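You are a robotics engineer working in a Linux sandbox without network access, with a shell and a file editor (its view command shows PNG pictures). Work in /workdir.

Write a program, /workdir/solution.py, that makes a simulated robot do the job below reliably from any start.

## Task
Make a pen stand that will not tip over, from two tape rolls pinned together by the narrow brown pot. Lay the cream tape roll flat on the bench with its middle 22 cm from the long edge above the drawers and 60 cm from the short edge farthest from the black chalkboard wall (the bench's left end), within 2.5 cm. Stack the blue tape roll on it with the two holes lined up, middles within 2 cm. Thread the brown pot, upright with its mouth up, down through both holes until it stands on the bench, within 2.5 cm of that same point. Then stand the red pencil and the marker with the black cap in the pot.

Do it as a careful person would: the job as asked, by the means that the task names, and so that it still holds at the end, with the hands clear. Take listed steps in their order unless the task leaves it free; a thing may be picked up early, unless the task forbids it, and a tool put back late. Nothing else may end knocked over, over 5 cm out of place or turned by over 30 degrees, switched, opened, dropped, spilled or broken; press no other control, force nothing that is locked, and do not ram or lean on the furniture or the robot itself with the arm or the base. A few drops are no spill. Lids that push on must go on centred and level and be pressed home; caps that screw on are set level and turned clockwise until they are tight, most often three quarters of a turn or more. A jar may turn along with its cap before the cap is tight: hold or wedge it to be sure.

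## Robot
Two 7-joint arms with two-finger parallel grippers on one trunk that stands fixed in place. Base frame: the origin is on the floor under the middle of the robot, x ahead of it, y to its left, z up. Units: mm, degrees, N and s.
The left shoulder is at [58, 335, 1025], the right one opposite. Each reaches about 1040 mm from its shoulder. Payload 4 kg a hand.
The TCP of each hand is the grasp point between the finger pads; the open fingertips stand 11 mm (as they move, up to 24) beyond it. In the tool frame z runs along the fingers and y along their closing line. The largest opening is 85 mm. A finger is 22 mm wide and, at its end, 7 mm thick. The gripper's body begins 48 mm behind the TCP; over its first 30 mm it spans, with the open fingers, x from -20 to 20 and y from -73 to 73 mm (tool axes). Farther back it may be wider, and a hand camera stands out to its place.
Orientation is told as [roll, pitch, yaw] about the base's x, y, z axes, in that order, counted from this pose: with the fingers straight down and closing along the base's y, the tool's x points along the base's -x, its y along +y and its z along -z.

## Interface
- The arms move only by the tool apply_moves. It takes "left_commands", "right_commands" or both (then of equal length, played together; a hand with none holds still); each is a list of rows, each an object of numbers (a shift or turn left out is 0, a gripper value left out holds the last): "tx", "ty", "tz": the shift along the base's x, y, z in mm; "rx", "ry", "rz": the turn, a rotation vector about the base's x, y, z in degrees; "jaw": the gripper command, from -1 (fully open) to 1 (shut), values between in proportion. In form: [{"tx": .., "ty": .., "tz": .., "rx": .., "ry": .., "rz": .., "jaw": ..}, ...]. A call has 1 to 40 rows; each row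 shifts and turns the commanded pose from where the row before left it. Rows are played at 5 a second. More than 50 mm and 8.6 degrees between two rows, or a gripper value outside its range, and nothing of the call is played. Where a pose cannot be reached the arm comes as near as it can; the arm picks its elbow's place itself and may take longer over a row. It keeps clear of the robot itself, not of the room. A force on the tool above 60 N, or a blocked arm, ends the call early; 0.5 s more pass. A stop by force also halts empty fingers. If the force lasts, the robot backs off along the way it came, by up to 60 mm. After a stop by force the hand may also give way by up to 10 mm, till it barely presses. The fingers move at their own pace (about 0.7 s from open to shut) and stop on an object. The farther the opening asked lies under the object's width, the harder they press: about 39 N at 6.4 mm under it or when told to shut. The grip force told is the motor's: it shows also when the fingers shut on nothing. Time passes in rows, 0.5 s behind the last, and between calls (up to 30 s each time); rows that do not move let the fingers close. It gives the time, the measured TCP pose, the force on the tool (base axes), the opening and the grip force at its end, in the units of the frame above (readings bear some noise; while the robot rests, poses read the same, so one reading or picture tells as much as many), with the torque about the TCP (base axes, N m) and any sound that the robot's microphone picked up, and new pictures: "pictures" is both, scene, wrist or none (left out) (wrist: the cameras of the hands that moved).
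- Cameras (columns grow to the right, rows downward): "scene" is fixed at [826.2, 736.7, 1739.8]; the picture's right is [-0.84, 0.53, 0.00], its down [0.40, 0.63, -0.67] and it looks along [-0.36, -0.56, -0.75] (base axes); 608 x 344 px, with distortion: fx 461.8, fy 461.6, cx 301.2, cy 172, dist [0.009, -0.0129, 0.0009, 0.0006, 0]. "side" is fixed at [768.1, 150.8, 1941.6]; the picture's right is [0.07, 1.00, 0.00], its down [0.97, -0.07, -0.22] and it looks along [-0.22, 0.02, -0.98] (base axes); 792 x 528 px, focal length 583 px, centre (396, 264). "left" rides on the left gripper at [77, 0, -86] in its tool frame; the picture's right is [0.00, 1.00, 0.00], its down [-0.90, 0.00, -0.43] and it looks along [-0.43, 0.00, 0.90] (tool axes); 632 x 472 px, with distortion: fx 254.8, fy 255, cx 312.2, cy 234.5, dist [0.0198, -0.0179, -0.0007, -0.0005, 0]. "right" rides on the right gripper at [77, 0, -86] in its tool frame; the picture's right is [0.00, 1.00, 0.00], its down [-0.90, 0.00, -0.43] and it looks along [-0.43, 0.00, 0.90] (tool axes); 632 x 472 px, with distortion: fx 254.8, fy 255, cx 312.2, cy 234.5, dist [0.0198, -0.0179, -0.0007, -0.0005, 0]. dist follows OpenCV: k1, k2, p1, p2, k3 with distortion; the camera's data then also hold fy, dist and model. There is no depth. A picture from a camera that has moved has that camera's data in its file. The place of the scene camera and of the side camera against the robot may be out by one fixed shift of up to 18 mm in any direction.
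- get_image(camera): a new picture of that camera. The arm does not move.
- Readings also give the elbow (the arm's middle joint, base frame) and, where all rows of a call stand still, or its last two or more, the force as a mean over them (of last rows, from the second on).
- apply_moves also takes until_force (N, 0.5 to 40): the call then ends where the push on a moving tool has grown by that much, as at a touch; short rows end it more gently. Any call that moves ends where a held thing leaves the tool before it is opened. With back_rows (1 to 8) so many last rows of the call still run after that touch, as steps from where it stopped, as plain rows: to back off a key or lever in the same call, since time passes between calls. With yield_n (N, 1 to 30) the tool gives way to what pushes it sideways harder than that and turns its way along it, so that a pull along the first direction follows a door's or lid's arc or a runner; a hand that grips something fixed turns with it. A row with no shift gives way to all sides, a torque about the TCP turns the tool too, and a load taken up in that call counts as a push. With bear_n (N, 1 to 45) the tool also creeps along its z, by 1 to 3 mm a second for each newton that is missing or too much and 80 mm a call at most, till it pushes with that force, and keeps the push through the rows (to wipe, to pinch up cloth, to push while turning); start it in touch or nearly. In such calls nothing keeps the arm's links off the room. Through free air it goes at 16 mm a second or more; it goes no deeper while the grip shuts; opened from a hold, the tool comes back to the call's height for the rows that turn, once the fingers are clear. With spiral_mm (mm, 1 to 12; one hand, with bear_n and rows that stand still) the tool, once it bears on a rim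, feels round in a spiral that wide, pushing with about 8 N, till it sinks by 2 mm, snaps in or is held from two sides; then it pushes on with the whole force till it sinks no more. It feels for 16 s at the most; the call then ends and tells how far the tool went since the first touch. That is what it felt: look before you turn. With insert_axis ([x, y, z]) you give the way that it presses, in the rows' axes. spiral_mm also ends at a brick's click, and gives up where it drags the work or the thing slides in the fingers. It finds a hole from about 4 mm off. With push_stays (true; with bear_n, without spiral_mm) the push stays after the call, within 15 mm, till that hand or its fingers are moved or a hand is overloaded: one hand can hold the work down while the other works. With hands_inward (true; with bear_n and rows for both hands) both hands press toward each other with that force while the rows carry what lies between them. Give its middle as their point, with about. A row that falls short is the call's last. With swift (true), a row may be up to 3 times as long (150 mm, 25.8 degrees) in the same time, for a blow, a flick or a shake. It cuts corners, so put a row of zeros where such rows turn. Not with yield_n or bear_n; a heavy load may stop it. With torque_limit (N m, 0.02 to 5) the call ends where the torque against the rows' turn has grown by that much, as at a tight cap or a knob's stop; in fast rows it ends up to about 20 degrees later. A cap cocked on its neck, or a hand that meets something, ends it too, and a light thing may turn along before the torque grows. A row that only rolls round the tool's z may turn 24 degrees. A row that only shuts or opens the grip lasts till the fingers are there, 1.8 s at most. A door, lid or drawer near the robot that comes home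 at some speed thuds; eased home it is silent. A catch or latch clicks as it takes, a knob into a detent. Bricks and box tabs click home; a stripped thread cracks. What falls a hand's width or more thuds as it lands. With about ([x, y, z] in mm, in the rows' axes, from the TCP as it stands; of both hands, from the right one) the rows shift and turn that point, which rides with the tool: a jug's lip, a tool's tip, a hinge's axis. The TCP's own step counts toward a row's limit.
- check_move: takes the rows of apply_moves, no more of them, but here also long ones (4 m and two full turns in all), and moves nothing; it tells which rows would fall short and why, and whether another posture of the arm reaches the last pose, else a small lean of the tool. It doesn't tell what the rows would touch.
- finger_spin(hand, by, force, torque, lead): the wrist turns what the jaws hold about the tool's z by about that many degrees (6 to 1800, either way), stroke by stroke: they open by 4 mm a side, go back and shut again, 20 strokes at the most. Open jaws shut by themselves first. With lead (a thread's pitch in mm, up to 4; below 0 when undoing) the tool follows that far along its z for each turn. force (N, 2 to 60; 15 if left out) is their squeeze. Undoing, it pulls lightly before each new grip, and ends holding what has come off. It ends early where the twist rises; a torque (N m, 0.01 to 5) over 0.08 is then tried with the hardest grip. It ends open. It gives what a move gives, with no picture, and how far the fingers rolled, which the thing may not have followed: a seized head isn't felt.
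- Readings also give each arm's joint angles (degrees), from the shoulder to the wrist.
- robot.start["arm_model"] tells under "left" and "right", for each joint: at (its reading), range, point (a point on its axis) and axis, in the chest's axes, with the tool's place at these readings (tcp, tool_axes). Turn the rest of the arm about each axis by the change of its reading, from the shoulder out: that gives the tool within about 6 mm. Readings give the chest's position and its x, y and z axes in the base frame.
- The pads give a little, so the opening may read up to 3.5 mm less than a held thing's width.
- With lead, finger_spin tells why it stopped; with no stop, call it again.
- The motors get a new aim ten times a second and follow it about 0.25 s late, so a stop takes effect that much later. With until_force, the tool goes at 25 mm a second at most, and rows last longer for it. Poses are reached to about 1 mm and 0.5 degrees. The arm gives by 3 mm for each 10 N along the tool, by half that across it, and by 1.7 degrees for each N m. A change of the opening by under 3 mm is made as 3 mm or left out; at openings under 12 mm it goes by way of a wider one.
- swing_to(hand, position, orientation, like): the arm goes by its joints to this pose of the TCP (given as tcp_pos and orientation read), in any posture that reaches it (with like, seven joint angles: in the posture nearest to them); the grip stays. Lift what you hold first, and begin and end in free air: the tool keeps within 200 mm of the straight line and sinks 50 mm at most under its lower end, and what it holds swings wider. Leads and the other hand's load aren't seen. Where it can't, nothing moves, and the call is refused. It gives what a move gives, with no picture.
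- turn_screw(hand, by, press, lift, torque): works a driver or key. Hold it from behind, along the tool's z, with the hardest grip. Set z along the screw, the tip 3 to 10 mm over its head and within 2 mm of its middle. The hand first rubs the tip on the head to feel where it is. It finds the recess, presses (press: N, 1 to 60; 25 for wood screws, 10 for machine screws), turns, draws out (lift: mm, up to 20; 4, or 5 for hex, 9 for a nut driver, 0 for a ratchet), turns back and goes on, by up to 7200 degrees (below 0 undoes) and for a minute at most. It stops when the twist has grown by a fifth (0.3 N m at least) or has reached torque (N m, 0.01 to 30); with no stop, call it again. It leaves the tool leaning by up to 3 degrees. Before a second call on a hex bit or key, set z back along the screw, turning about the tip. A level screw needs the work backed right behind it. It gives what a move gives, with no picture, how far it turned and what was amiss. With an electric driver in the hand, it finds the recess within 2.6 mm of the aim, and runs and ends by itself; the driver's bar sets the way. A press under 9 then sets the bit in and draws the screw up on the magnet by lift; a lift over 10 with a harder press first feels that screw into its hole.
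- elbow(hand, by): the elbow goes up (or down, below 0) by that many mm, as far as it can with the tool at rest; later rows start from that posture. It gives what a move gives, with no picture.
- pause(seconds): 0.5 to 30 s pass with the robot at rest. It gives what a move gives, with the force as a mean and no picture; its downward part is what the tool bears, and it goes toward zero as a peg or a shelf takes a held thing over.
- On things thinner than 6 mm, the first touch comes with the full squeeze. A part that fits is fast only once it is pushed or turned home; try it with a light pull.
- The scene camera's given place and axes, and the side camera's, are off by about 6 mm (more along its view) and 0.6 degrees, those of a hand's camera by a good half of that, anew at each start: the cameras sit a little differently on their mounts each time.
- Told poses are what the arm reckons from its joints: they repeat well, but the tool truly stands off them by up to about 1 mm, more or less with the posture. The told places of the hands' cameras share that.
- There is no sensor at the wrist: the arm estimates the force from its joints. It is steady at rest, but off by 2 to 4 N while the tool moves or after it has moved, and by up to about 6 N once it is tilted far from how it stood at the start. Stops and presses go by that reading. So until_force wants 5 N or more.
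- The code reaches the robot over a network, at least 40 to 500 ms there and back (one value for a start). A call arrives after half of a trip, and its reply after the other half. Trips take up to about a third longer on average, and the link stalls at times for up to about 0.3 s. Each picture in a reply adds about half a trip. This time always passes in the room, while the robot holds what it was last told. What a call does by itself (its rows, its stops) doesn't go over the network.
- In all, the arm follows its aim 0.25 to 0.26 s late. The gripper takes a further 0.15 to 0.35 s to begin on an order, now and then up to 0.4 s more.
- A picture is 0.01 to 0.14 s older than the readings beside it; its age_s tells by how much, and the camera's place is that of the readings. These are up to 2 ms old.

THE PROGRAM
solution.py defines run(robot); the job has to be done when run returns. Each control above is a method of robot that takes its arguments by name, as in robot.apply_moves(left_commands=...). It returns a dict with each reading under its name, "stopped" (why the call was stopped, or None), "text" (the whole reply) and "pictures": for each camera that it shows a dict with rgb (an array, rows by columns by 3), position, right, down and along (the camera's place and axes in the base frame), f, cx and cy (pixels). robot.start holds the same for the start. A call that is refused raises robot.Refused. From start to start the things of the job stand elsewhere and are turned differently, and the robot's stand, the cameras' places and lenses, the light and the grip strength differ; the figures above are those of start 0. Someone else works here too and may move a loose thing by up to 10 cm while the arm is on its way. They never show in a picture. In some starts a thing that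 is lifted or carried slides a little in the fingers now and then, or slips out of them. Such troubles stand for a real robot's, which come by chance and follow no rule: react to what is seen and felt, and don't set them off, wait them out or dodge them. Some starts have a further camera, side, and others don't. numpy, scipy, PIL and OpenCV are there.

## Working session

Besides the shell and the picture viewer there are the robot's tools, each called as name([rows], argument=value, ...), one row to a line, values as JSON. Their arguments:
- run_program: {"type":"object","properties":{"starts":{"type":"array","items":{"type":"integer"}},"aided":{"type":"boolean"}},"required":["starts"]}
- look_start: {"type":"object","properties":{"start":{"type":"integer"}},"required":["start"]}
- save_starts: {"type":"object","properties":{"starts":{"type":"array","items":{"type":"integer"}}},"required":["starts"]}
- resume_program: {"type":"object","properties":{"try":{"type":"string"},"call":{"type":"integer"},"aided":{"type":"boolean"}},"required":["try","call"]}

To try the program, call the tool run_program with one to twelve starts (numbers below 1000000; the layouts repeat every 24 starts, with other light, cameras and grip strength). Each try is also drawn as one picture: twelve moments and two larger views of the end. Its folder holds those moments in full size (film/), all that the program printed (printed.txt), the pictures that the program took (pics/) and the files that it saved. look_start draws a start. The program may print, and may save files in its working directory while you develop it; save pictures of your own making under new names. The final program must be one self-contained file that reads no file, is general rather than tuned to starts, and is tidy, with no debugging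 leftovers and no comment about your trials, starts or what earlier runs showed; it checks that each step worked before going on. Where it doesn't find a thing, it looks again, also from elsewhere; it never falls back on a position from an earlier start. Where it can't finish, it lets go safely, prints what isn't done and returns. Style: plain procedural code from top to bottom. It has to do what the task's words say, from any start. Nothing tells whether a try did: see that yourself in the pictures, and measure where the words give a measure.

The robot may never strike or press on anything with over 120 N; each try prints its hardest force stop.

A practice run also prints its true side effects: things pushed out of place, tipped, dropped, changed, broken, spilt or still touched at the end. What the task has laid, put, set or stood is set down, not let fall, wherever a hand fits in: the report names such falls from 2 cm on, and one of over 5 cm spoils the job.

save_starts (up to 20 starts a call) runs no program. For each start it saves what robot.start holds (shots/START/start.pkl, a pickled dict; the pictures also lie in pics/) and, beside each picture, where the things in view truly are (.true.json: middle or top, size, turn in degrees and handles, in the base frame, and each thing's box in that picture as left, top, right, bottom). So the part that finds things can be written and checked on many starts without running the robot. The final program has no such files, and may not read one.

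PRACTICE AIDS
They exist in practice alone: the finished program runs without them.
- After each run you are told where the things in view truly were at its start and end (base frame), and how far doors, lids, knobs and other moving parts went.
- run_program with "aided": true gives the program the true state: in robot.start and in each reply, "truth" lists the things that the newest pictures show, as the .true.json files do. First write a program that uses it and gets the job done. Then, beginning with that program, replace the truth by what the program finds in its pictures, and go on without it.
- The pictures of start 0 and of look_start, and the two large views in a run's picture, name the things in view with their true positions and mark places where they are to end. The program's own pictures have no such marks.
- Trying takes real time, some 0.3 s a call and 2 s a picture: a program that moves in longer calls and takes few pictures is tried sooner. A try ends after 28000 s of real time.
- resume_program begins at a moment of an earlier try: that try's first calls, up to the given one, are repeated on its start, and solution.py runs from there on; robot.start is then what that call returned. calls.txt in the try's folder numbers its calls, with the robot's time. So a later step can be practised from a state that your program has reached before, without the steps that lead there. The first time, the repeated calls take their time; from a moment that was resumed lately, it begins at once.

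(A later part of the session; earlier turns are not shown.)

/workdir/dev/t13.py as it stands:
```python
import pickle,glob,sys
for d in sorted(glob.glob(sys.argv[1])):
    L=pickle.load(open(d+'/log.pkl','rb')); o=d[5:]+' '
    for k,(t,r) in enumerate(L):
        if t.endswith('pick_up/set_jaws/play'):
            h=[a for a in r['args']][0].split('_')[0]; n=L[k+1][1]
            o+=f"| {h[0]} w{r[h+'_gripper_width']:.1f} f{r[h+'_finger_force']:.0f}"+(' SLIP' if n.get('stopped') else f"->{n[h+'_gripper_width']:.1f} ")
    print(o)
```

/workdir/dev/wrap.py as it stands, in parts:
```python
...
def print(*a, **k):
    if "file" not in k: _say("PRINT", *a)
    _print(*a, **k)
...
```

run_program(starts=[96,97,98,99,100,101,102,103,104,105,106,107])

```text
start 96: the program ran to its end; ended at 231 s after 126 calls; force stops 0; side effects: none; picture: runs/020_start96/film.png
truly, at the start (base frame, mm): masking tape middle [779.0, 252.0, 862.0], turned 103.0 degrees; packing bench top [912.0, -270.0, 850.0], turned -90.0 degrees; masking tape middle [689.0, -145.0, 862.0], turned 129.0 degrees; brush pot middle [841.0, -72.0, 900.0], turned -45.0 degrees; pencil middle [548.0, 283.0, 854.0], turned -93.0 degrees; brush pot top [841.0, -72.0, 854.0], turned -45.0 degrees; marker middle [582.0, -36.0, 858.0], turned -90.0 degrees; marker cap middle [583.0, 18.0, 858.0], turned -90.0 degrees
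truly, at the end (base frame, mm): masking tape middle [712.0, 54.0, 862.0], turned 103.0 degrees; packing bench top [912.0, -270.0, 850.0], turned -90.0 degrees; masking tape middle [714.0, 52.0, 887.0], turned 127.0 degrees; brush pot middle [716.0, 49.0, 900.0], turned -45.0 degrees; pencil middle [736.0, 48.0, 939.0], turned 173.0 degrees; brush pot top [716.0, 49.0, 854.0], turned -45.0 degrees; marker middle [709.0, 51.0, 918.0], turned -30.0 degrees; marker cap middle [709.0, 51.0, 972.0], turned -30.0 degrees
truly, parts that move: left bench drawer slides from 0 (shut) to 360 (open) mm: 0 at the start, 0 to 0 on the way, 0 at the end; desk fan speed dial turns from 0 (shut) to 120 (open) degrees: 0 at the start, 0 to 0 on the way, 0 at the end; desk fan vanes turns from 0 (shut) to 180 (open) degrees: 0 at the start, 0 to 0 on the way, 0 at the end; middle bench drawer slides from 0 (shut) to 360 (open) mm: 0 at the start, 0 to 0 on the way, 0 at the end
The pen stand is built and both pens stand in it.

start 97: the program ran to its end; ended at 243 s after 136 calls; force stops 0; side effects: none; picture: runs/020_start97/film.png
truly, at the start (base frame, mm): masking tape middle [540.0, 76.0, 862.0], turned -87.0 degrees; packing bench top [812.0, -320.0, 850.0], turned -90.0 degrees; masking tape middle [676.0, -197.0, 862.0], turned -74.0 degrees; brush pot middle [727.0, -3.0, 900.0], turned -54.0 degrees; pencil middle [427.0, 190.0, 854.0], turned 63.0 degrees; brush pot top [727.0, -3.0, 854.0], turned -54.0 degrees; marker middle [482.0, -86.0, 858.0], turned -90.0 degrees; marker cap middle [482.0, -32.0, 858.0], turned -90.0 degrees; left bench drawer middle [599.0, 227.0, 730.0], slid to 0.0 (shut 0.0, open 360.0)
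truly, at the end (base frame, mm): masking tape middle [612.0, 2.0, 862.0], turned -87.0 degrees; packing bench top [812.0, -320.0, 850.0], turned -90.0 degrees; masking tape middle [614.0, 2.0, 887.0], turned -76.0 degrees; brush pot middle [612.0, 6.0, 900.0], turned -54.0 degrees; pencil middle [633.0, 7.0, 939.0], turned -3.0 degrees; brush pot top [612.0, 6.0, 854.0], turned -54.0 degrees; marker middle [602.0, 2.0, 918.0], turned 30.0 degrees; marker cap middle [602.0, 2.0, 972.0], turned 30.0 degrees
truly, parts that move: left bench drawer slides from 0 (shut) to 360 (open) mm: 0 at the start, 0 to 0 on the way, 0 at the end
Setback: the blue roll has moved
The pen stand is built and both pens stand in it.

start 98: the program ran to its end; ended at 264 s after 153 calls; force stops 0; side effects: none; picture: runs/020_start98/film.png
truly, at the start (base frame, mm): masking tape middle [679.0, 165.0, 862.0], turned 87.0 degrees; packing bench top [862.0, -270.0, 850.0], turned -90.0 degrees; masking tape middle [630.0, -133.0, 862.0], turned -173.0 degrees; brush pot middle [797.0, 67.0, 900.0], turned 6.0 degrees; pencil middle [577.0, 326.0, 854.0], turned 7.0 degrees; brush pot top [797.0, 67.0, 854.0], turned 6.0 degrees; marker middle [533.0, -36.0, 858.0], turned -90.0 degrees; marker cap middle [533.0, 18.0, 858.0], turned -90.0 degrees; middle bench drawer middle [649.0, -270.0, 730.0], slid to 0.0 (shut 0.0, open 360.0)
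truly, at the end (base frame, mm): masking tape middle [661.0, 52.0, 862.0], turned 87.0 degrees; packing bench top [862.0, -270.0, 850.0], turned -90.0 degrees; masking tape middle [662.0, 51.0, 887.0], turned -171.0 degrees; brush pot middle [660.0, 52.0, 900.0], turned -5.0 degrees; pencil middle [681.0, 50.0, 939.0], turned 7.0 degrees; brush pot top [660.0, 52.0, 854.0], turned -5.0 degrees; marker middle [653.0, 62.0, 918.0], turned 14.0 degrees; marker cap middle [653.0, 62.0, 972.0], turned 14.0 degrees
truly, parts that move: middle bench drawer slides from 0 (shut) to 360 (open) mm: 0 at the start, 0 to 0 on the way, 0 at the end; left bench drawer slides from 0 (shut) to 360 (open) mm: 0 at the start, 0 to 0 on the way, 0 at the end; desk fan speed dial turns from 0 (shut) to 120 (open) degrees: 0 at the start, 0 to 0 on the way, 0 at the end
Setback: the brown pot has moved
Setback: the red pencil is not between the fingers
The pen stand is built and both pens stand in it.

start 99: the program ran to its end; ended at 245 s after 129 calls; force stops 0; side effects: none; picture: runs/020_start99/film.png
truly, at the start (base frame, mm): masking tape middle [692.0, 186.0, 862.0], turned -91.0 degrees; packing bench top [812.0, -320.0, 850.0], turned -90.0 degrees; masking tape middle [571.0, -136.0, 862.0], turned -174.0 degrees; brush pot middle [753.0, 13.0, 900.0], turned -165.0 degrees; pencil middle [409.0, 32.0, 854.0], turned -98.0 degrees; brush pot top [753.0, 13.0, 854.0], turned -165.0 degrees; marker middle [482.0, -86.0, 858.0], turned -90.0 degrees; marker cap middle [482.0, -32.0, 858.0], turned -90.0 degrees
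truly, at the end (base frame, mm): masking tape middle [615.0, 2.0, 862.0], turned -93.0 degrees; packing bench top [812.0, -320.0, 850.0], turned -90.0 degrees; masking tape middle [617.0, 1.0, 887.0], turned -174.0 degrees; brush pot middle [615.0, 1.0, 900.0], turned -164.0 degrees; pencil middle [636.0, 3.0, 939.0], turned -166.0 degrees; brush pot top [615.0, 1.0, 854.0], turned -164.0 degrees; marker middle [609.0, 9.0, 918.0], turned 15.0 degrees; marker cap middle [609.0, 9.0, 972.0], turned 15.0 degrees
truly, parts that move: desk fan speed dial turns from 0 (shut) to 120 (open) degrees: 0 at the start, 0 to 0 on the way, 0 at the end; desk fan vanes turns from 0 (shut) to 180 (open) degrees: 0 at the start, 0 to 0 on the way, 0 at the end
The pen stand is built and both pens stand in it.

start 100: the program ran to its end; ended at 402 s after 224 calls; force stops 0; side effects: none; picture: runs/020_start100/film.png
truly, at the start (base frame, mm): masking tape middle [779.0, 207.0, 862.0], turned 53.0 degrees; packing bench top [862.0, -270.0, 850.0], turned -90.0 degrees; masking tape middle [647.0, -127.0, 862.0], turned 18.0 degrees; brush pot middle [858.0, -48.0, 900.0], turned -38.0 degrees; pencil middle [496.0, 239.0, 854.0], turned 68.0 degrees; brush pot top [858.0, -48.0, 854.0], turned -38.0 degrees; marker middle [532.0, -36.0, 858.0], turned -90.0 degrees; marker cap middle [533.0, 18.0, 858.0], turned -90.0 degrees; middle bench drawer middle [649.0, -270.0, 730.0], slid to 0.0 (shut 0.0, open 360.0)
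truly, at the end (base frame, mm): masking tape middle [662.0, 53.0, 862.0], turned 54.0 degrees; packing bench top [862.0, -270.0, 850.0], turned -90.0 degrees; masking tape middle [665.0, 52.0, 887.0], turned -9.0 degrees; brush pot middle [666.0, 54.0, 900.0], turned -60.0 degrees; pencil middle [685.0, 60.0, 939.0], turned 30.0 degrees; brush pot top [666.0, 54.0, 854.0], turned -60.0 degrees; marker middle [656.0, 61.0, 918.0], turned 30.0 degrees; marker cap middle [656.0, 61.0, 972.0], turned 30.0 degrees
truly, parts that move: middle bench drawer slides from 0 (shut) to 360 (open) mm: 0 at the start, 0 to 0 on the way, 0 at the end; left bench drawer slides from 0 (shut) to 360 (open) mm: 0 at the start, 0 to 0 on the way, 0 at the end; desk fan speed dial turns from 0 (shut) to 120 (open) degrees: 0 at the start, 0 to 0 on the way, 0 at the end
Setback: the blue roll has moved
Setback: the blue roll is not where it was
The pen stand is built and both pens stand in it.

start 101: the program ran to its end; ended at 255 s after 129 calls; force stops 0; side effects: none; picture: runs/020_start101/film.png
truly, at the start (base frame, mm): masking tape middle [689.0, 71.0, 862.0], turned -150.0 degrees; packing bench top [912.0, -320.0, 850.0], turned -90.0 degrees; masking tape middle [790.0, -225.0, 862.0], turned -21.0 degrees; brush pot middle [924.0, -79.0, 900.0], turned 172.0 degrees; pencil middle [597.0, 368.0, 854.0], turned 37.0 degrees; brush pot top [924.0, -79.0, 854.0], turned 172.0 degrees; marker middle [582.0, -86.0, 858.0], turned -90.0 degrees; marker cap middle [582.0, -32.0, 858.0], turned -90.0 degrees; middle bench drawer middle [699.0, -320.0, 730.0], slid to 0.0 (shut 0.0, open 360.0)
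truly, at the end (base frame, mm): masking tape middle [713.0, 2.0, 862.0], turned -149.0 degrees; packing bench top [912.0, -320.0, 850.0], turned -90.0 degrees; masking tape middle [714.0, 0.0, 887.0], turned -22.0 degrees; brush pot middle [714.0, 0.0, 900.0], turned 173.0 degrees; pencil middle [735.0, -1.0, 939.0], turned 10.0 degrees; brush pot top [714.0, 0.0, 854.0], turned 173.0 degrees; marker middle [706.0, 7.0, 918.0], turned 14.0 degrees; marker cap middle [706.0, 7.0, 972.0], turned 14.0 degrees
truly, parts that move: middle bench drawer slides from 0 (shut) to 360 (open) mm: 0 at the start, 0 to 0 on the way, 0 at the end; left bench drawer slides from 0 (shut) to 360 (open) mm: 0 at the start, 0 to 0 on the way, 0 at the end
The pen stand is built and both pens stand in it.

start 102: the program ran to its end; ended at 233 s after 126 calls; force stops 0; side effects: none; picture: runs/020_start102/film.png
truly, at the start (base frame, mm): masking tape middle [794.0, 40.0, 862.0], turned -70.0 degrees; packing bench top [912.0, -370.0, 850.0], turned -90.0 degrees; masking tape middle [705.0, -246.0, 862.0], turned -124.0 degrees; brush pot middle [869.0, -173.0, 900.0], turned 162.0 degrees; pencil middle [582.0, 98.0, 854.0], turned 106.0 degrees; brush pot top [869.0, -173.0, 854.0], turned 162.0 degrees; marker middle [582.0, -136.0, 858.0], turned -90.0 degrees; marker cap middle [582.0, -82.0, 858.0], turned -90.0 degrees; left bench drawer middle [699.0, 177.0, 730.0], slid to 0.0 (shut 0.0, open 360.0); middle bench drawer middle [699.0, -370.0, 730.0], slid to 0.0 (shut 0.0, open 360.0)
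truly, at the end (base frame, mm): masking tape middle [711.0, -49.0, 862.0], turned -72.0 degrees; packing bench top [912.0, -370.0, 850.0], turned -90.0 degrees; masking tape middle [712.0, -49.0, 887.0], turned -126.0 degrees; brush pot middle [710.0, -45.0, 900.0], turned 162.0 degrees; pencil middle [730.0, -50.0, 938.0], turned -17.0 degrees; brush pot top [710.0, -45.0, 854.0], turned 162.0 degrees; marker middle [706.0, -57.0, 918.0], turned 29.0 degrees; marker cap middle [706.0, -57.0, 972.0], turned 29.0 degrees
truly, parts that move: left bench drawer slides from 0 (shut) to 360 (open) mm: 0 at the start, 0 to 0 on the way, 0 at the end; middle bench drawer slides from 0 (shut) to 360 (open) mm: 0 at the start, 0 to 0 on the way, 0 at the end; desk fan speed dial turns from 0 (shut) to 120 (open) degrees: 0 at the start, 0 to 0 on the way, 0 at the end; desk fan vanes turns from 0 (shut) to 180 (open) degrees: 0 at the start, 0 to 0 on the way, 0 at the end
The pen stand is built and both pens stand in it.

start 103: the program ran to its end; ended at 264 s after 130 calls; force stops 0; side effects: none; picture: runs/020_start103/film.png
truly, at the start (base frame, mm): masking tape middle [627.0, 212.0, 862.0], turned 79.0 degrees; packing bench top [862.0, -320.0, 850.0], turned -90.0 degrees; masking tape middle [747.0, -166.0, 862.0], turned 153.0 degrees; brush pot middle [779.0, 47.0, 900.0], turned -10.0 degrees; pencil middle [477.0, 66.0, 854.0], turned 108.0 degrees; brush pot top [779.0, 47.0, 854.0], turned -10.0 degrees; marker middle [532.0, -86.0, 858.0], turned -90.0 degrees; marker cap middle [532.0, -32.0, 858.0], turned -90.0 degrees
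truly, at the end (base frame, mm): masking tape middle [665.0, -1.0, 862.0], turned 81.0 degrees; packing bench top [862.0, -320.0, 850.0], turned -90.0 degrees; masking tape middle [668.0, -1.0, 887.0], turned 150.0 degrees; brush pot middle [667.0, -5.0, 900.0], turned -9.0 degrees; pencil middle [687.0, -5.0, 939.0], turned -172.0 degrees; brush pot top [667.0, -5.0, 854.0], turned -9.0 degrees; marker middle [660.0, 2.0, 918.0], turned 14.0 degrees; marker cap middle [660.0, 2.0, 972.0], turned 14.0 degrees
truly, parts that move: left bench drawer slides from 0 (shut) to 360 (open) mm: 0 at the start, 0 to 0 on the way, 0 at the end; desk fan speed dial turns from 0 (shut) to 120 (open) degrees: 0 at the start, 0 to 0 on the way, 0 at the end; middle bench drawer slides from 0 (shut) to 360 (open) mm: 0 at the start, 0 to 0 on the way, 0 at the end
The pen stand is built and both pens stand in it.

start 104: the program ran to its end; ended at 251 s after 127 calls; force stops 0; side effects: none; picture: runs/020_start104/film.png
truly, at the start (base frame, mm): masking tape middle [633.0, 41.0, 862.0], turned -115.0 degrees; packing bench top [862.0, -320.0, 850.0], turned -90.0 degrees; masking tape middle [669.0, -222.0, 862.0], turned 150.0 degrees; brush pot middle [830.0, -8.0, 900.0], turned -36.0 degrees; pencil middle [633.0, 262.0, 854.0], turned -123.0 degrees; brush pot top [830.0, -8.0, 854.0], turned -36.0 degrees; marker middle [532.0, -86.0, 858.0], turned -90.0 degrees; marker cap middle [532.0, -32.0, 858.0], turned -90.0 degrees
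truly, at the end (base frame, mm): masking tape middle [663.0, 1.0, 862.0], turned -115.0 degrees; packing bench top [862.0, -320.0, 850.0], turned -90.0 degrees; masking tape middle [665.0, 1.0, 887.0], turned 148.0 degrees; brush pot middle [667.0, -2.0, 900.0], turned -37.0 degrees; pencil middle [687.0, -2.0, 939.0], turned 8.0 degrees; brush pot top [667.0, -2.0, 854.0], turned -37.0 degrees; marker middle [659.0, 5.0, 918.0], turned 16.0 degrees; marker cap middle [659.0, 5.0, 972.0], turned 16.0 degrees
truly, parts that move: middle bench drawer slides from 0 (shut) to 360 (open) mm: 0 at the start, 0 to 0 on the way, 0 at the end; left bench drawer slides from 0 (shut) to 360 (open) mm: 0 at the start, 0 to 0 on the way, 0 at the end
The pen stand is built and both pens stand in it.

start 105: the program ran to its end; ended at 241 s after 127 calls; force stops 0; side effects: none; picture: runs/020_start105/film.png
truly, at the start (base frame, mm): masking tape middle [587.0, 195.0, 862.0], turned -105.0 degrees; packing bench top [812.0, -320.0, 850.0], turned -90.0 degrees; masking tape middle [615.0, -185.0, 862.0], turned -45.0 degrees; brush pot middle [753.0, 28.0, 900.0], turned 120.0 degrees; pencil middle [402.0, 206.0, 854.0], turned -93.0 degrees; brush pot top [753.0, 28.0, 854.0], turned 120.0 degrees; marker middle [482.0, -86.0, 858.0], turned -90.0 degrees; marker cap middle [482.0, -32.0, 858.0], turned -90.0 degrees; left bench drawer middle [599.0, 227.0, 730.0], slid to 0.0 (shut 0.0, open 360.0); middle bench drawer middle [599.0, -320.0, 730.0], slid to 0.0 (shut 0.0, open 360.0)
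truly, at the end (base frame, mm): masking tape middle [613.0, -2.0, 862.0], turned -105.0 degrees; packing bench top [812.0, -320.0, 850.0], turned -90.0 degrees; masking tape middle [615.0, -3.0, 887.0], turned -45.0 degrees; brush pot middle [612.0, -4.0, 900.0], turned 120.0 degrees; pencil middle [633.0, -2.0, 939.0], turned -166.0 degrees; brush pot top [612.0, -4.0, 854.0], turned 120.0 degrees; marker middle [605.0, 1.0, 918.0], turned 14.0 degrees; marker cap middle [605.0, 1.0, 972.0], turned 14.0 degrees
truly, parts that move: left bench drawer slides from 0 (shut) to 360 (open) mm: 0 at the start, 0 to 0 on the way, 0 at the end; middle bench drawer slides from 0 (shut) to 360 (open) mm: 0 at the start, 0 to 0 on the way, 0 at the end; desk fan speed dial turns from 0 (shut) to 120 (open) degrees: 0 at the start, 0 to 0 on the way, 0 at the end
The pen stand is built and both pens stand in it.

start 106: the program ran to its end; ended at 263 s after 131 calls; force stops 0; side effects: none; picture: runs/020_start106/film.png
truly, at the start (base frame, mm): masking tape middle [667.0, 22.0, 862.0], turned 9.0 degrees; packing bench top [862.0, -370.0, 850.0], turned -90.0 degrees; masking tape middle [640.0, -212.0, 862.0], turned -147.0 degrees; brush pot middle [840.0, -175.0, 900.0], turned 59.0 degrees; pencil middle [573.0, 154.0, 854.0], turned 179.0 degrees; brush pot top [840.0, -175.0, 854.0], turned 59.0 degrees; marker middle [532.0, -136.0, 858.0], turned -90.0 degrees; marker cap middle [532.0, -82.0, 858.0], turned -90.0 degrees; middle bench drawer middle [649.0, -370.0, 730.0], slid to 0.0 (shut 0.0, open 360.0)
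truly, at the end (base frame, mm): masking tape middle [662.0, -48.0, 862.0], turned 9.0 degrees; packing bench top [862.0, -370.0, 850.0], turned -90.0 degrees; masking tape middle [665.0, -49.0, 887.0], turned -146.0 degrees; brush pot middle [665.0, -44.0, 900.0], turned 59.0 degrees; pencil middle [684.0, -43.0, 937.0], turned -165.0 degrees; brush pot top [665.0, -44.0, 854.0], turned 59.0 degrees; marker middle [664.0, -32.0, 918.0], turned -1.0 degrees; marker cap middle [664.0, -32.0, 972.0], turned -1.0 degrees
truly, parts that move: middle bench drawer slides from 0 (shut) to 360 (open) mm: 0 at the start, 0 to 0 on the way, 0 at the end; left bench drawer slides from 0 (shut) to 360 (open) mm: 0 at the start, 0 to 0 on the way, 0 at the end
The pen stand is built and both pens stand in it.

start 107: the program ran to its end; ended at 276 s after 130 calls; force stops 0; side effects: none; picture: runs/020_start107/film.png
truly, at the start (base frame, mm): masking tape middle [831.0, 238.0, 862.0], turned -49.0 degrees; packing bench top [912.0, -270.0, 850.0], turned -90.0 degrees; masking tape middle [839.0, -136.0, 862.0], turned -169.0 degrees; brush pot middle [897.0, 93.0, 900.0], turned 80.0 degrees; pencil middle [556.0, 254.0, 854.0], turned 33.0 degrees; brush pot top [897.0, 93.0, 854.0], turned 80.0 degrees; marker middle [582.0, -36.0, 858.0], turned -90.0 degrees; marker cap middle [583.0, 18.0, 858.0], turned -90.0 degrees; left bench drawer middle [699.0, 277.0, 730.0], slid to 0.0 (shut 0.0, open 360.0)
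truly, at the end (base frame, mm): masking tape middle [711.0, 53.0, 862.0], turned -79.0 degrees; packing bench top [912.0, -270.0, 850.0], turned -90.0 degrees; masking tape middle [713.0, 54.0, 887.0], turned -170.0 degrees; brush pot middle [712.0, 54.0, 900.0], turned 82.0 degrees; pencil middle [732.0, 51.0, 939.0], turned -10.0 degrees; brush pot top [712.0, 54.0, 854.0], turned 82.0 degrees; marker middle [703.0, 58.0, 918.0], turned -30.0 degrees; marker cap middle [703.0, 58.0, 972.0], turned -30.0 degrees
truly, parts that move: left bench drawer slides from 0 (shut) to 360 (open) mm: 0 at the start, 0 to 0 on the way, 0 at the end; desk fan speed dial turns from 0 (shut) to 120 (open) degrees: 0 at the start, 0 to 0 on the way, 0 at the end; middle bench drawer slides from 0 (shut) to 360 (open) mm: 0 at the start, 0 to 0 on the way, 0 at the end
The pen stand is built and both pens stand in it.
```

```bash
cd /workdir && grep -v "locate \(red\|marker\)" runs/020_start100/dbg.txt | cut -c1-150 | sed -n 8,75p; python dev/t13.py 'runs/020*'
```

```text
12 locate cream roll 0.61 [783.2 205.7 862.9] [0.00 0.00 1.00] 
12 locate brown pot 0.69 [860.7 -50.4 900.4] [0.00 0.00 1.00] 
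16 locate blue roll 0.88 [649.4 -128.5 862.9] [0.00 0.00 1.00] 
16 locate cream roll 0.55 [783.2 206.0 862.9] [0.00 0.00 1.00] 
16 locate brown pot 0.65 [860.9 -50.8 900.4] [0.00 0.00 1.00] 
16 GRASP cream roll left [770.3 160.6 880.7] [-10 20 0] direct True cost 0
18     keep_aim cream roll 0.47 [782.9 206.2 862.9] [0.00 0.00 1.00] moved [-0.3 0.2 0.0] 0.0 
20     keep_aim cream roll 0.50 [781.7 206.3 862.9] [0.00 0.00 1.00] moved [-1.2 0.1 0.0] 0.0 
23     keep_aim cream roll 0.48 [781.4 206.8 862.9] [0.00 0.00 1.00] moved [-0.4 0.4 0.0] 0.0 
28     measure_load cream roll 0.58 [662.5 52.6 885.3] [-0.02 0.01 1.00] moved [0.3 -1.0 2.6] 1.3 
31     touch 3.8 [-10 19 0] [33 45 2 73 8 45 -26]
37 locate blue roll 0.88 [649.4 -128.5 862.9] [0.00 0.00 1.00] 
37 locate cream roll 0.59 [663.8 51.8 862.9] [0.00 0.00 1.00] 
37 locate brown pot 0.66 [860.7 -50.8 900.4] [0.00 0.00 1.00] 
37 GRASP blue roll right [662.6 -173.7 879.9] [19 10 0] direct True cost -14
39     keep_aim blue roll 0.84 [648.7 -128.2 862.9] [0.00 0.00 1.00] moved [-0.7 0.4 0.0] 0.0 
41     keep_aim blue roll 0.02 [650.2 -127.6 862.9] [0.00 0.00 1.00] moved [1.5 0.6 0.0] 0.0 
43 PRINT Setback: the blue roll has moved
46 locate blue roll 0.87 [577.6 -153.8 862.9] [0.00 0.00 1.00] 
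46 locate cream roll 0.59 [664.0 51.7 862.9] [0.00 0.00 1.00] 
46 locate brown pot 0.66 [860.6 -50.8 900.4] [0.00 0.00 1.00] 
46 GRASP blue roll right [590.8 -198.9 879.9] [19 10 0] direct True cost -16
48     keep_aim blue roll 0.85 [577.6 -152.7 862.9] [0.00 0.00 1.00] moved [-0.0 1.0 0.0] 0.0 
50     keep_aim blue roll 0.84 [576.8 -153.8 862.9] [0.00 0.00 1.00] moved [-0.8 -1.1 0.0] 0.0 
53     keep_aim blue roll 0.82 [577.7 -151.9 862.9] [0.00 0.00 1.00] moved [0.9 1.9 0.0] 0.0 
58     measure_load blue roll 0.94 [663.7 49.8 904.2] [-0.03 0.02 1.00] moved [-0.4 -1.6 -3.3] 2.0 
58     measure_stand cream roll 0.19 [660.5 42.7 862.9] [0.00 0.00 1.00] moved [-3.5 -8.9 0.0] 0.0 
61     touch 1.1 [19 9 2] [26 55 -7 45 6 71 -12]
67 locate blue roll 0.90 [666.5 51.0 887.9] [0.00 0.00 1.00] 
67 locate brown pot 0.66 [860.7 -50.9 900.4] [0.00 0.00 1.00] 
67 GRASP brown pot right [857.9 -51.9 935.4] [19 40 0] direct True cost -0
69     keep_aim brown pot 0.70 [859.0 -49.7 900.4] [0.00 0.00 1.00] moved [-1.7 1.2 0.0] 0.0 
71     keep_aim brown pot 0.63 [861.0 -47.5 900.4] [0.00 0.00 1.00] moved [2.0 2.1 0.0] 0.0 
74     keep_aim brown pot 0.62 [859.1 -47.4 900.4] [0.00 0.00 1.00] moved [-1.9 0.2 0.0] 0.0 
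79     measure_load brown pot 0.72 [675.3 53.1 954.6] [0.03 0.04 1.00] moved [10.1 1.5 -13.9] 2.6 
79     measure_stand blue roll 0.10 [669.2 52.7 887.9] [0.00 0.00 1.00] moved [2.7 1.7 0.0] 0.0 
82     measure_load brown pot 0.74 [584.3 -193.5 921.7] [-0.01 0.03 1.00] moved [0.6 -1.6 -4.3] 2.1 
85     touch 0.1 [19 43 3] [-12 20 -27 124 1 -3 7]
87 PRINT Setback: the blue roll is not where it was
92 locate blue roll 0.84 [590.4 80.5 881.1] [-0.32 0.14 0.94] 
92 locate cream roll 0.56 [645.5 60.3 862.9] [0.00 0.00 1.00] 
92 locate brown pot 0.63 [588.2 -194.3 900.4] [0.00 0.00 1.00] 
92 GRASP blue roll right [610.7 46.0 911.2] [38 20 -18] direct True cost 4
94     keep_aim blue roll 0.84 [589.4 82.2 881.1] [-0.32 0.14 0.94] moved [-1.0 1.7 0.0] 0.0 
96     keep_aim blue roll 0.84 [589.4 82.9 881.1] [-0.32 0.14 0.94] moved [0.0 0.7 0.0] 0.2 
99     keep_aim blue roll 0.81 [588.5 84.0 881.1] [-0.32 0.14 0.94] moved [-0.9 1.1 0.0] 0.3 
103     measure_load blue roll 0.94 [710.6 -124.4 888.5] [-0.07 -0.04 1.00] moved [2.3 -0.9 1.6] 4.7 
106     measure_load blue roll 0.94 [707.6 -123.9 888.9] [0.01 0.01 1.00] moved [0.4 0.7 -0.0] 0.4 
109     touch 2.2 [10 6 1] [9 54 -11 53 9 68 -9]
114 locate blue roll 0.88 [709.6 -125.1 862.9] [0.00 0.00 1.00] 
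114 locate cream roll 0.59 [647.3 59.3 862.9] [0.00 0.00 1.00] 
114 locate brown pot 0.63 [587.8 -194.6 900.4] [0.00 0.00 1.00] 
114 GRASP cream roll left [665.0 102.9 879.9] [-25 10 0] direct True cost 0
116     keep_aim cream roll 0.61 [645.5 59.6 862.9] [0.00 0.00 1.00] moved [-1.8 0.3 0.0] 0.0 
118     keep_aim cream roll 0.61 [644.8 60.4 862.9] [0.00 0.00 1.00] moved [-0.8 0.8 0.0] 0.0 
121     keep_aim cream roll 0.48 [643.8 58.0 862.9] [0.00 0.00 1.00] moved [-0.9 -2.4 0.0] 0.0 
126     measure_load cream roll 0.60 [662.1 56.3 885.5] [-0.04 0.01 1.00] moved [0.4 1.9 2.7] 2.7 
129     touch 2.8 [-25 8 -0] [20 50 0 59 -1 62 5]
135 locate blue roll 0.86 [709.6 -125.2 862.9] [0.00 0.00 1.00] 
135 locate cream roll 0.59 [665.5 51.6 862.9] [0.00 0.00 1.00] 
135 locate brown pot 0.62 [588.0 -194.2 900.4] [0.00 0.00 1.00] 
135 GRASP blue roll right [705.4 -172.0 879.9] [-2 10 0] direct True cost -12
137     keep_aim blue roll 0.85 [708.7 -124.0 862.9] [0.00 0.00 1.00] moved [-0.9 1.1 0.0] 0.0 
139     keep_aim blue roll 0.84 [708.3 -124.7 862.9] [0.00 0.00 1.00] moved [-0.4 -0.7 0.0] 0.0 
142     keep_aim blue roll 0.82 [708.0 -122.8 862.9] [0.00 0.00 1.00] moved [-0.3 1.9 0.0] 0.0 
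147     measure_load blue roll 0.94 [664.0 50.4 908.7] [0.00 0.00 1.00] moved [-0.9 -1.6 1.8] 0.1 
147     measure_stand cream roll 0.21 [661.8 49.7 862.9] [0.00 0.00 1.00] moved [-3.7 -1.9 0.0] 0.0 
150     touch 2.3 [-2 10 0] [30 53 -5 49 10 69 -37]
020_start100 | l w20.1 f39->20.1 | r w19.5 f39->20.1 | r w59.1 f38->58.7 | r w18.5 f38->17.5 | l w18.2 f39->18.2 | r w18.8 f39->18.8 | r w57.1 f38->57.1 | l w7.3 f39->7.3 | r w15.5 f39->15.5 
020_start101 | l w19.6 f28->19.6 | r w19.9 f29->19.9 | r w58.8 f28->58.8 | l w7.3 f29->7.3 | r w15.7 f29->15.7 
020_start102 | l w19.2 f38->19.2 | r w17.2 f38->17.2 | r w59.2 f38->59.2 | l w7.2 f38->7.2 | r w15.6 f38->15.6 
020_start103 | l w19.6 f25->19.2 | r w18.9 f25->18.0 | l w58.0 f25->58.0 | l w7.7 f26->7.7 | r w15.6 f26->15.6 
020_start104 | l w19.6 f22->19.6 | r w18.4 f22->17.7 | r w59.2 f23->59.2 | l w7.1 f23->7.1 | r w15.6 f23->15.6 
020_start105 | l w19.6 f42->19.6 | r w19.6 f42->19.6 | l w58.8 f41->58.8 | l w7.6 f42->7.6 | r w15.5 f41->15.5 
020_start106 | l w17.5 f34->17.5 | r w18.8 f34->18.8 | r w58.1 f34->58.1 | l w7.6 f34->7.6 | r w15.5 f34->15.5 
020_start107 | l w20.5 f37->20.5 | r w20.5 f37->20.0 | l w58.9 f36->58.9 | l w7.3 f37->7.3 | l w15.7 f37->15.7 
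020_start96 | l w20.0 f37->20.0 | r w18.5 f36->18.5 | r w59.2 f36->59.2 | l w7.5 f37->7.5 | l w15.5 f37->15.5 
020_start97 | l w19.5 f42->19.5 | r w19.2 f42->19.2 | r w58.4 f42->58.4 | l w7.2 f41->7.2 | r w15.7 f42->15.7 
020_start98 | l w17.6 f33->17.6 | r w17.9 f34->17.9 | l w58.4 f34->58.4 | l w7.2 f34 SLIP| l w7.7 f34->7.2 | r w15.7 f34->15.7 
020_start99 | l w17.6 f39->17.6 | r w17.2 f39->17.2 | l w58.4 f39->58.4 | l w7.6 f38->7.6 | r w15.6 f39->15.6 
```

View /workdir/runs/020_start100/film.png

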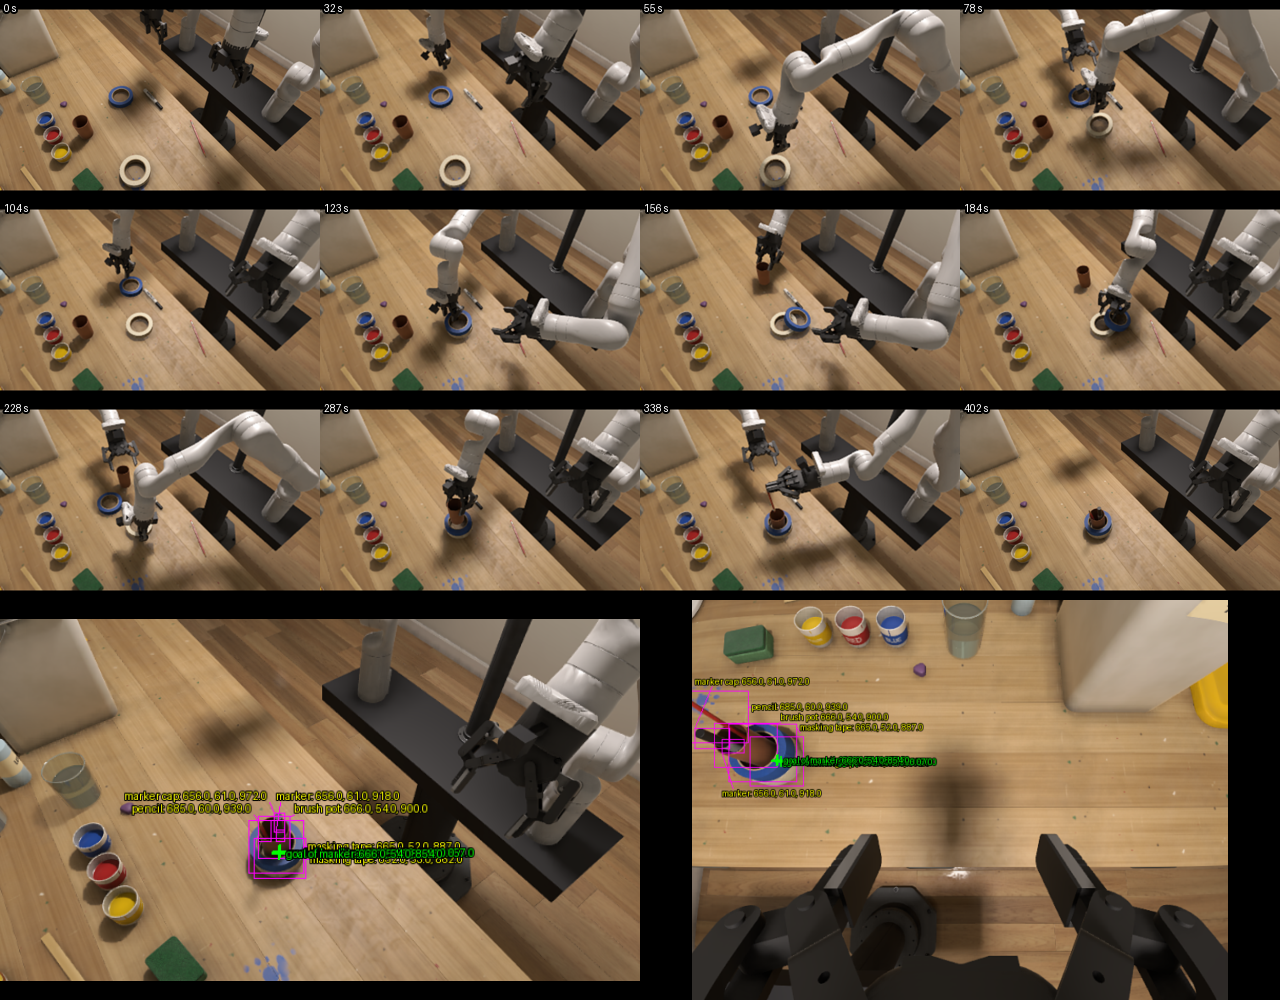

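```bash
cd /workdir && cat > dev/t18.py <<'E'
import glob,re,numpy as np,sys,collections
D=collections.defaultdict(list)
for d in sorted(glob.glob('runs/0[012]*_start*/dbg.txt')):
    first=False
    for l in open(d):
        if 'GRASP' in l: first=True
        if 'measure_load' in l and first:
            first=False
            name=l.split('measure_load ')[1].split(' 0.')[0]
            m=re.search(r'moved \[([^\]]*)\] ([\d.]+)',l)
            v=np.array(m.group(1).split(),float)
            D[name].append((round(v[2],0),round(np.hypot(*v[:2])),round(float(m.group(2))),d[5:-8]))
for n,x in D.items():
    z=np.array([a[0] for a in x]); print(n,len(x),'median z',np.median(z),'lowest',sorted(x)[:5],'most turned',sorted(x,key=lambda a:-a[2])[:4])
E
python dev/t18.py | sed 's/np.float64//g'
```

```text
cream roll 32 median z 0.0 lowest [((-13.0), 9, 2, '014_start24'), ((-5.0), 2, 2, '014_start20'), ((-3.0), 2, 2, '012_start7'), ((-2.0), 1, 2, '014_start25'), ((-2.0), 2, 3, '008_start18')] most turned [((2.0), 3, 8, '020_start103'), ((-1.0), 2, 5, '013_start17'), ((2.0), 3, 4, '014_start23'), ((1.0), 2, 4, '020_start107')]
blue roll 54 median z 1.0 lowest [((-3.0), 2, 2, '020_start100'), ((-2.0), 0, 0, '009_start18'), ((-2.0), 0, 1, '008_start18'), ((-2.0), 0, 1, '008_start18'), ((-2.0), 0, 1, '008_start18')] most turned [((2.0), 2, 5, '020_start100'), ((-2.0), 1, 4, '012_start7'), ((2.0), 2, 4, '020_start104'), ((1.0), 2, 3, '008_start18')]
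brown pot 42 median z -2.5 lowest [((-14.0), 10, 3, '020_start100'), ((-10.0), 3, 3, '009_start17'), ((-7.0), 2, 3, '012_start17'), ((-6.0), 1, 2, '014_start20'), ((-5.0), 1, 1, '018_start12')] most turned [((-4.0), 11, 17, '019_start25'), ((8.0), 3, 10, '019_start25'), ((6.0), 5, 8, '018_start12'), ((-1.0), 5, 7, '012_start16')]
red pencil 29 median z -3.0 lowest [((-7.0), 2, 2, '020_start106'), ((-6.0), 2, 1, '020_start101'), ((-6.0), 3, 1, '012_start17'), ((-5.0), 3, 1, '012_start12'), ((-5.0), 3, 1, '020_start103')] most turned [((-4.0), 7, 4, '012_start7'), ((-0.0), 4, 3, '014_start21'), ((-2.0), 5, 2, '014_start24'), ((-5.0), 3, 2, '020_start100')]
marker 28 median z 1.5 lowest [((-2.0), 2, 2, '014_start23'), ((-1.0), 2, 1, '014_start21'), ((-1.0), 2, 2, '013_start16'), ((-1.0), 2, 3, '012_start16'), ((0.0), 1, 1, '012_start17')] most turned [((9.0), 6, 5, '009_start18'), ((1.0), 1, 3, '012_start16'), ((-1.0), 2, 3, '012_start16'), ((-0.0), 2, 2, '012_start12')]
```

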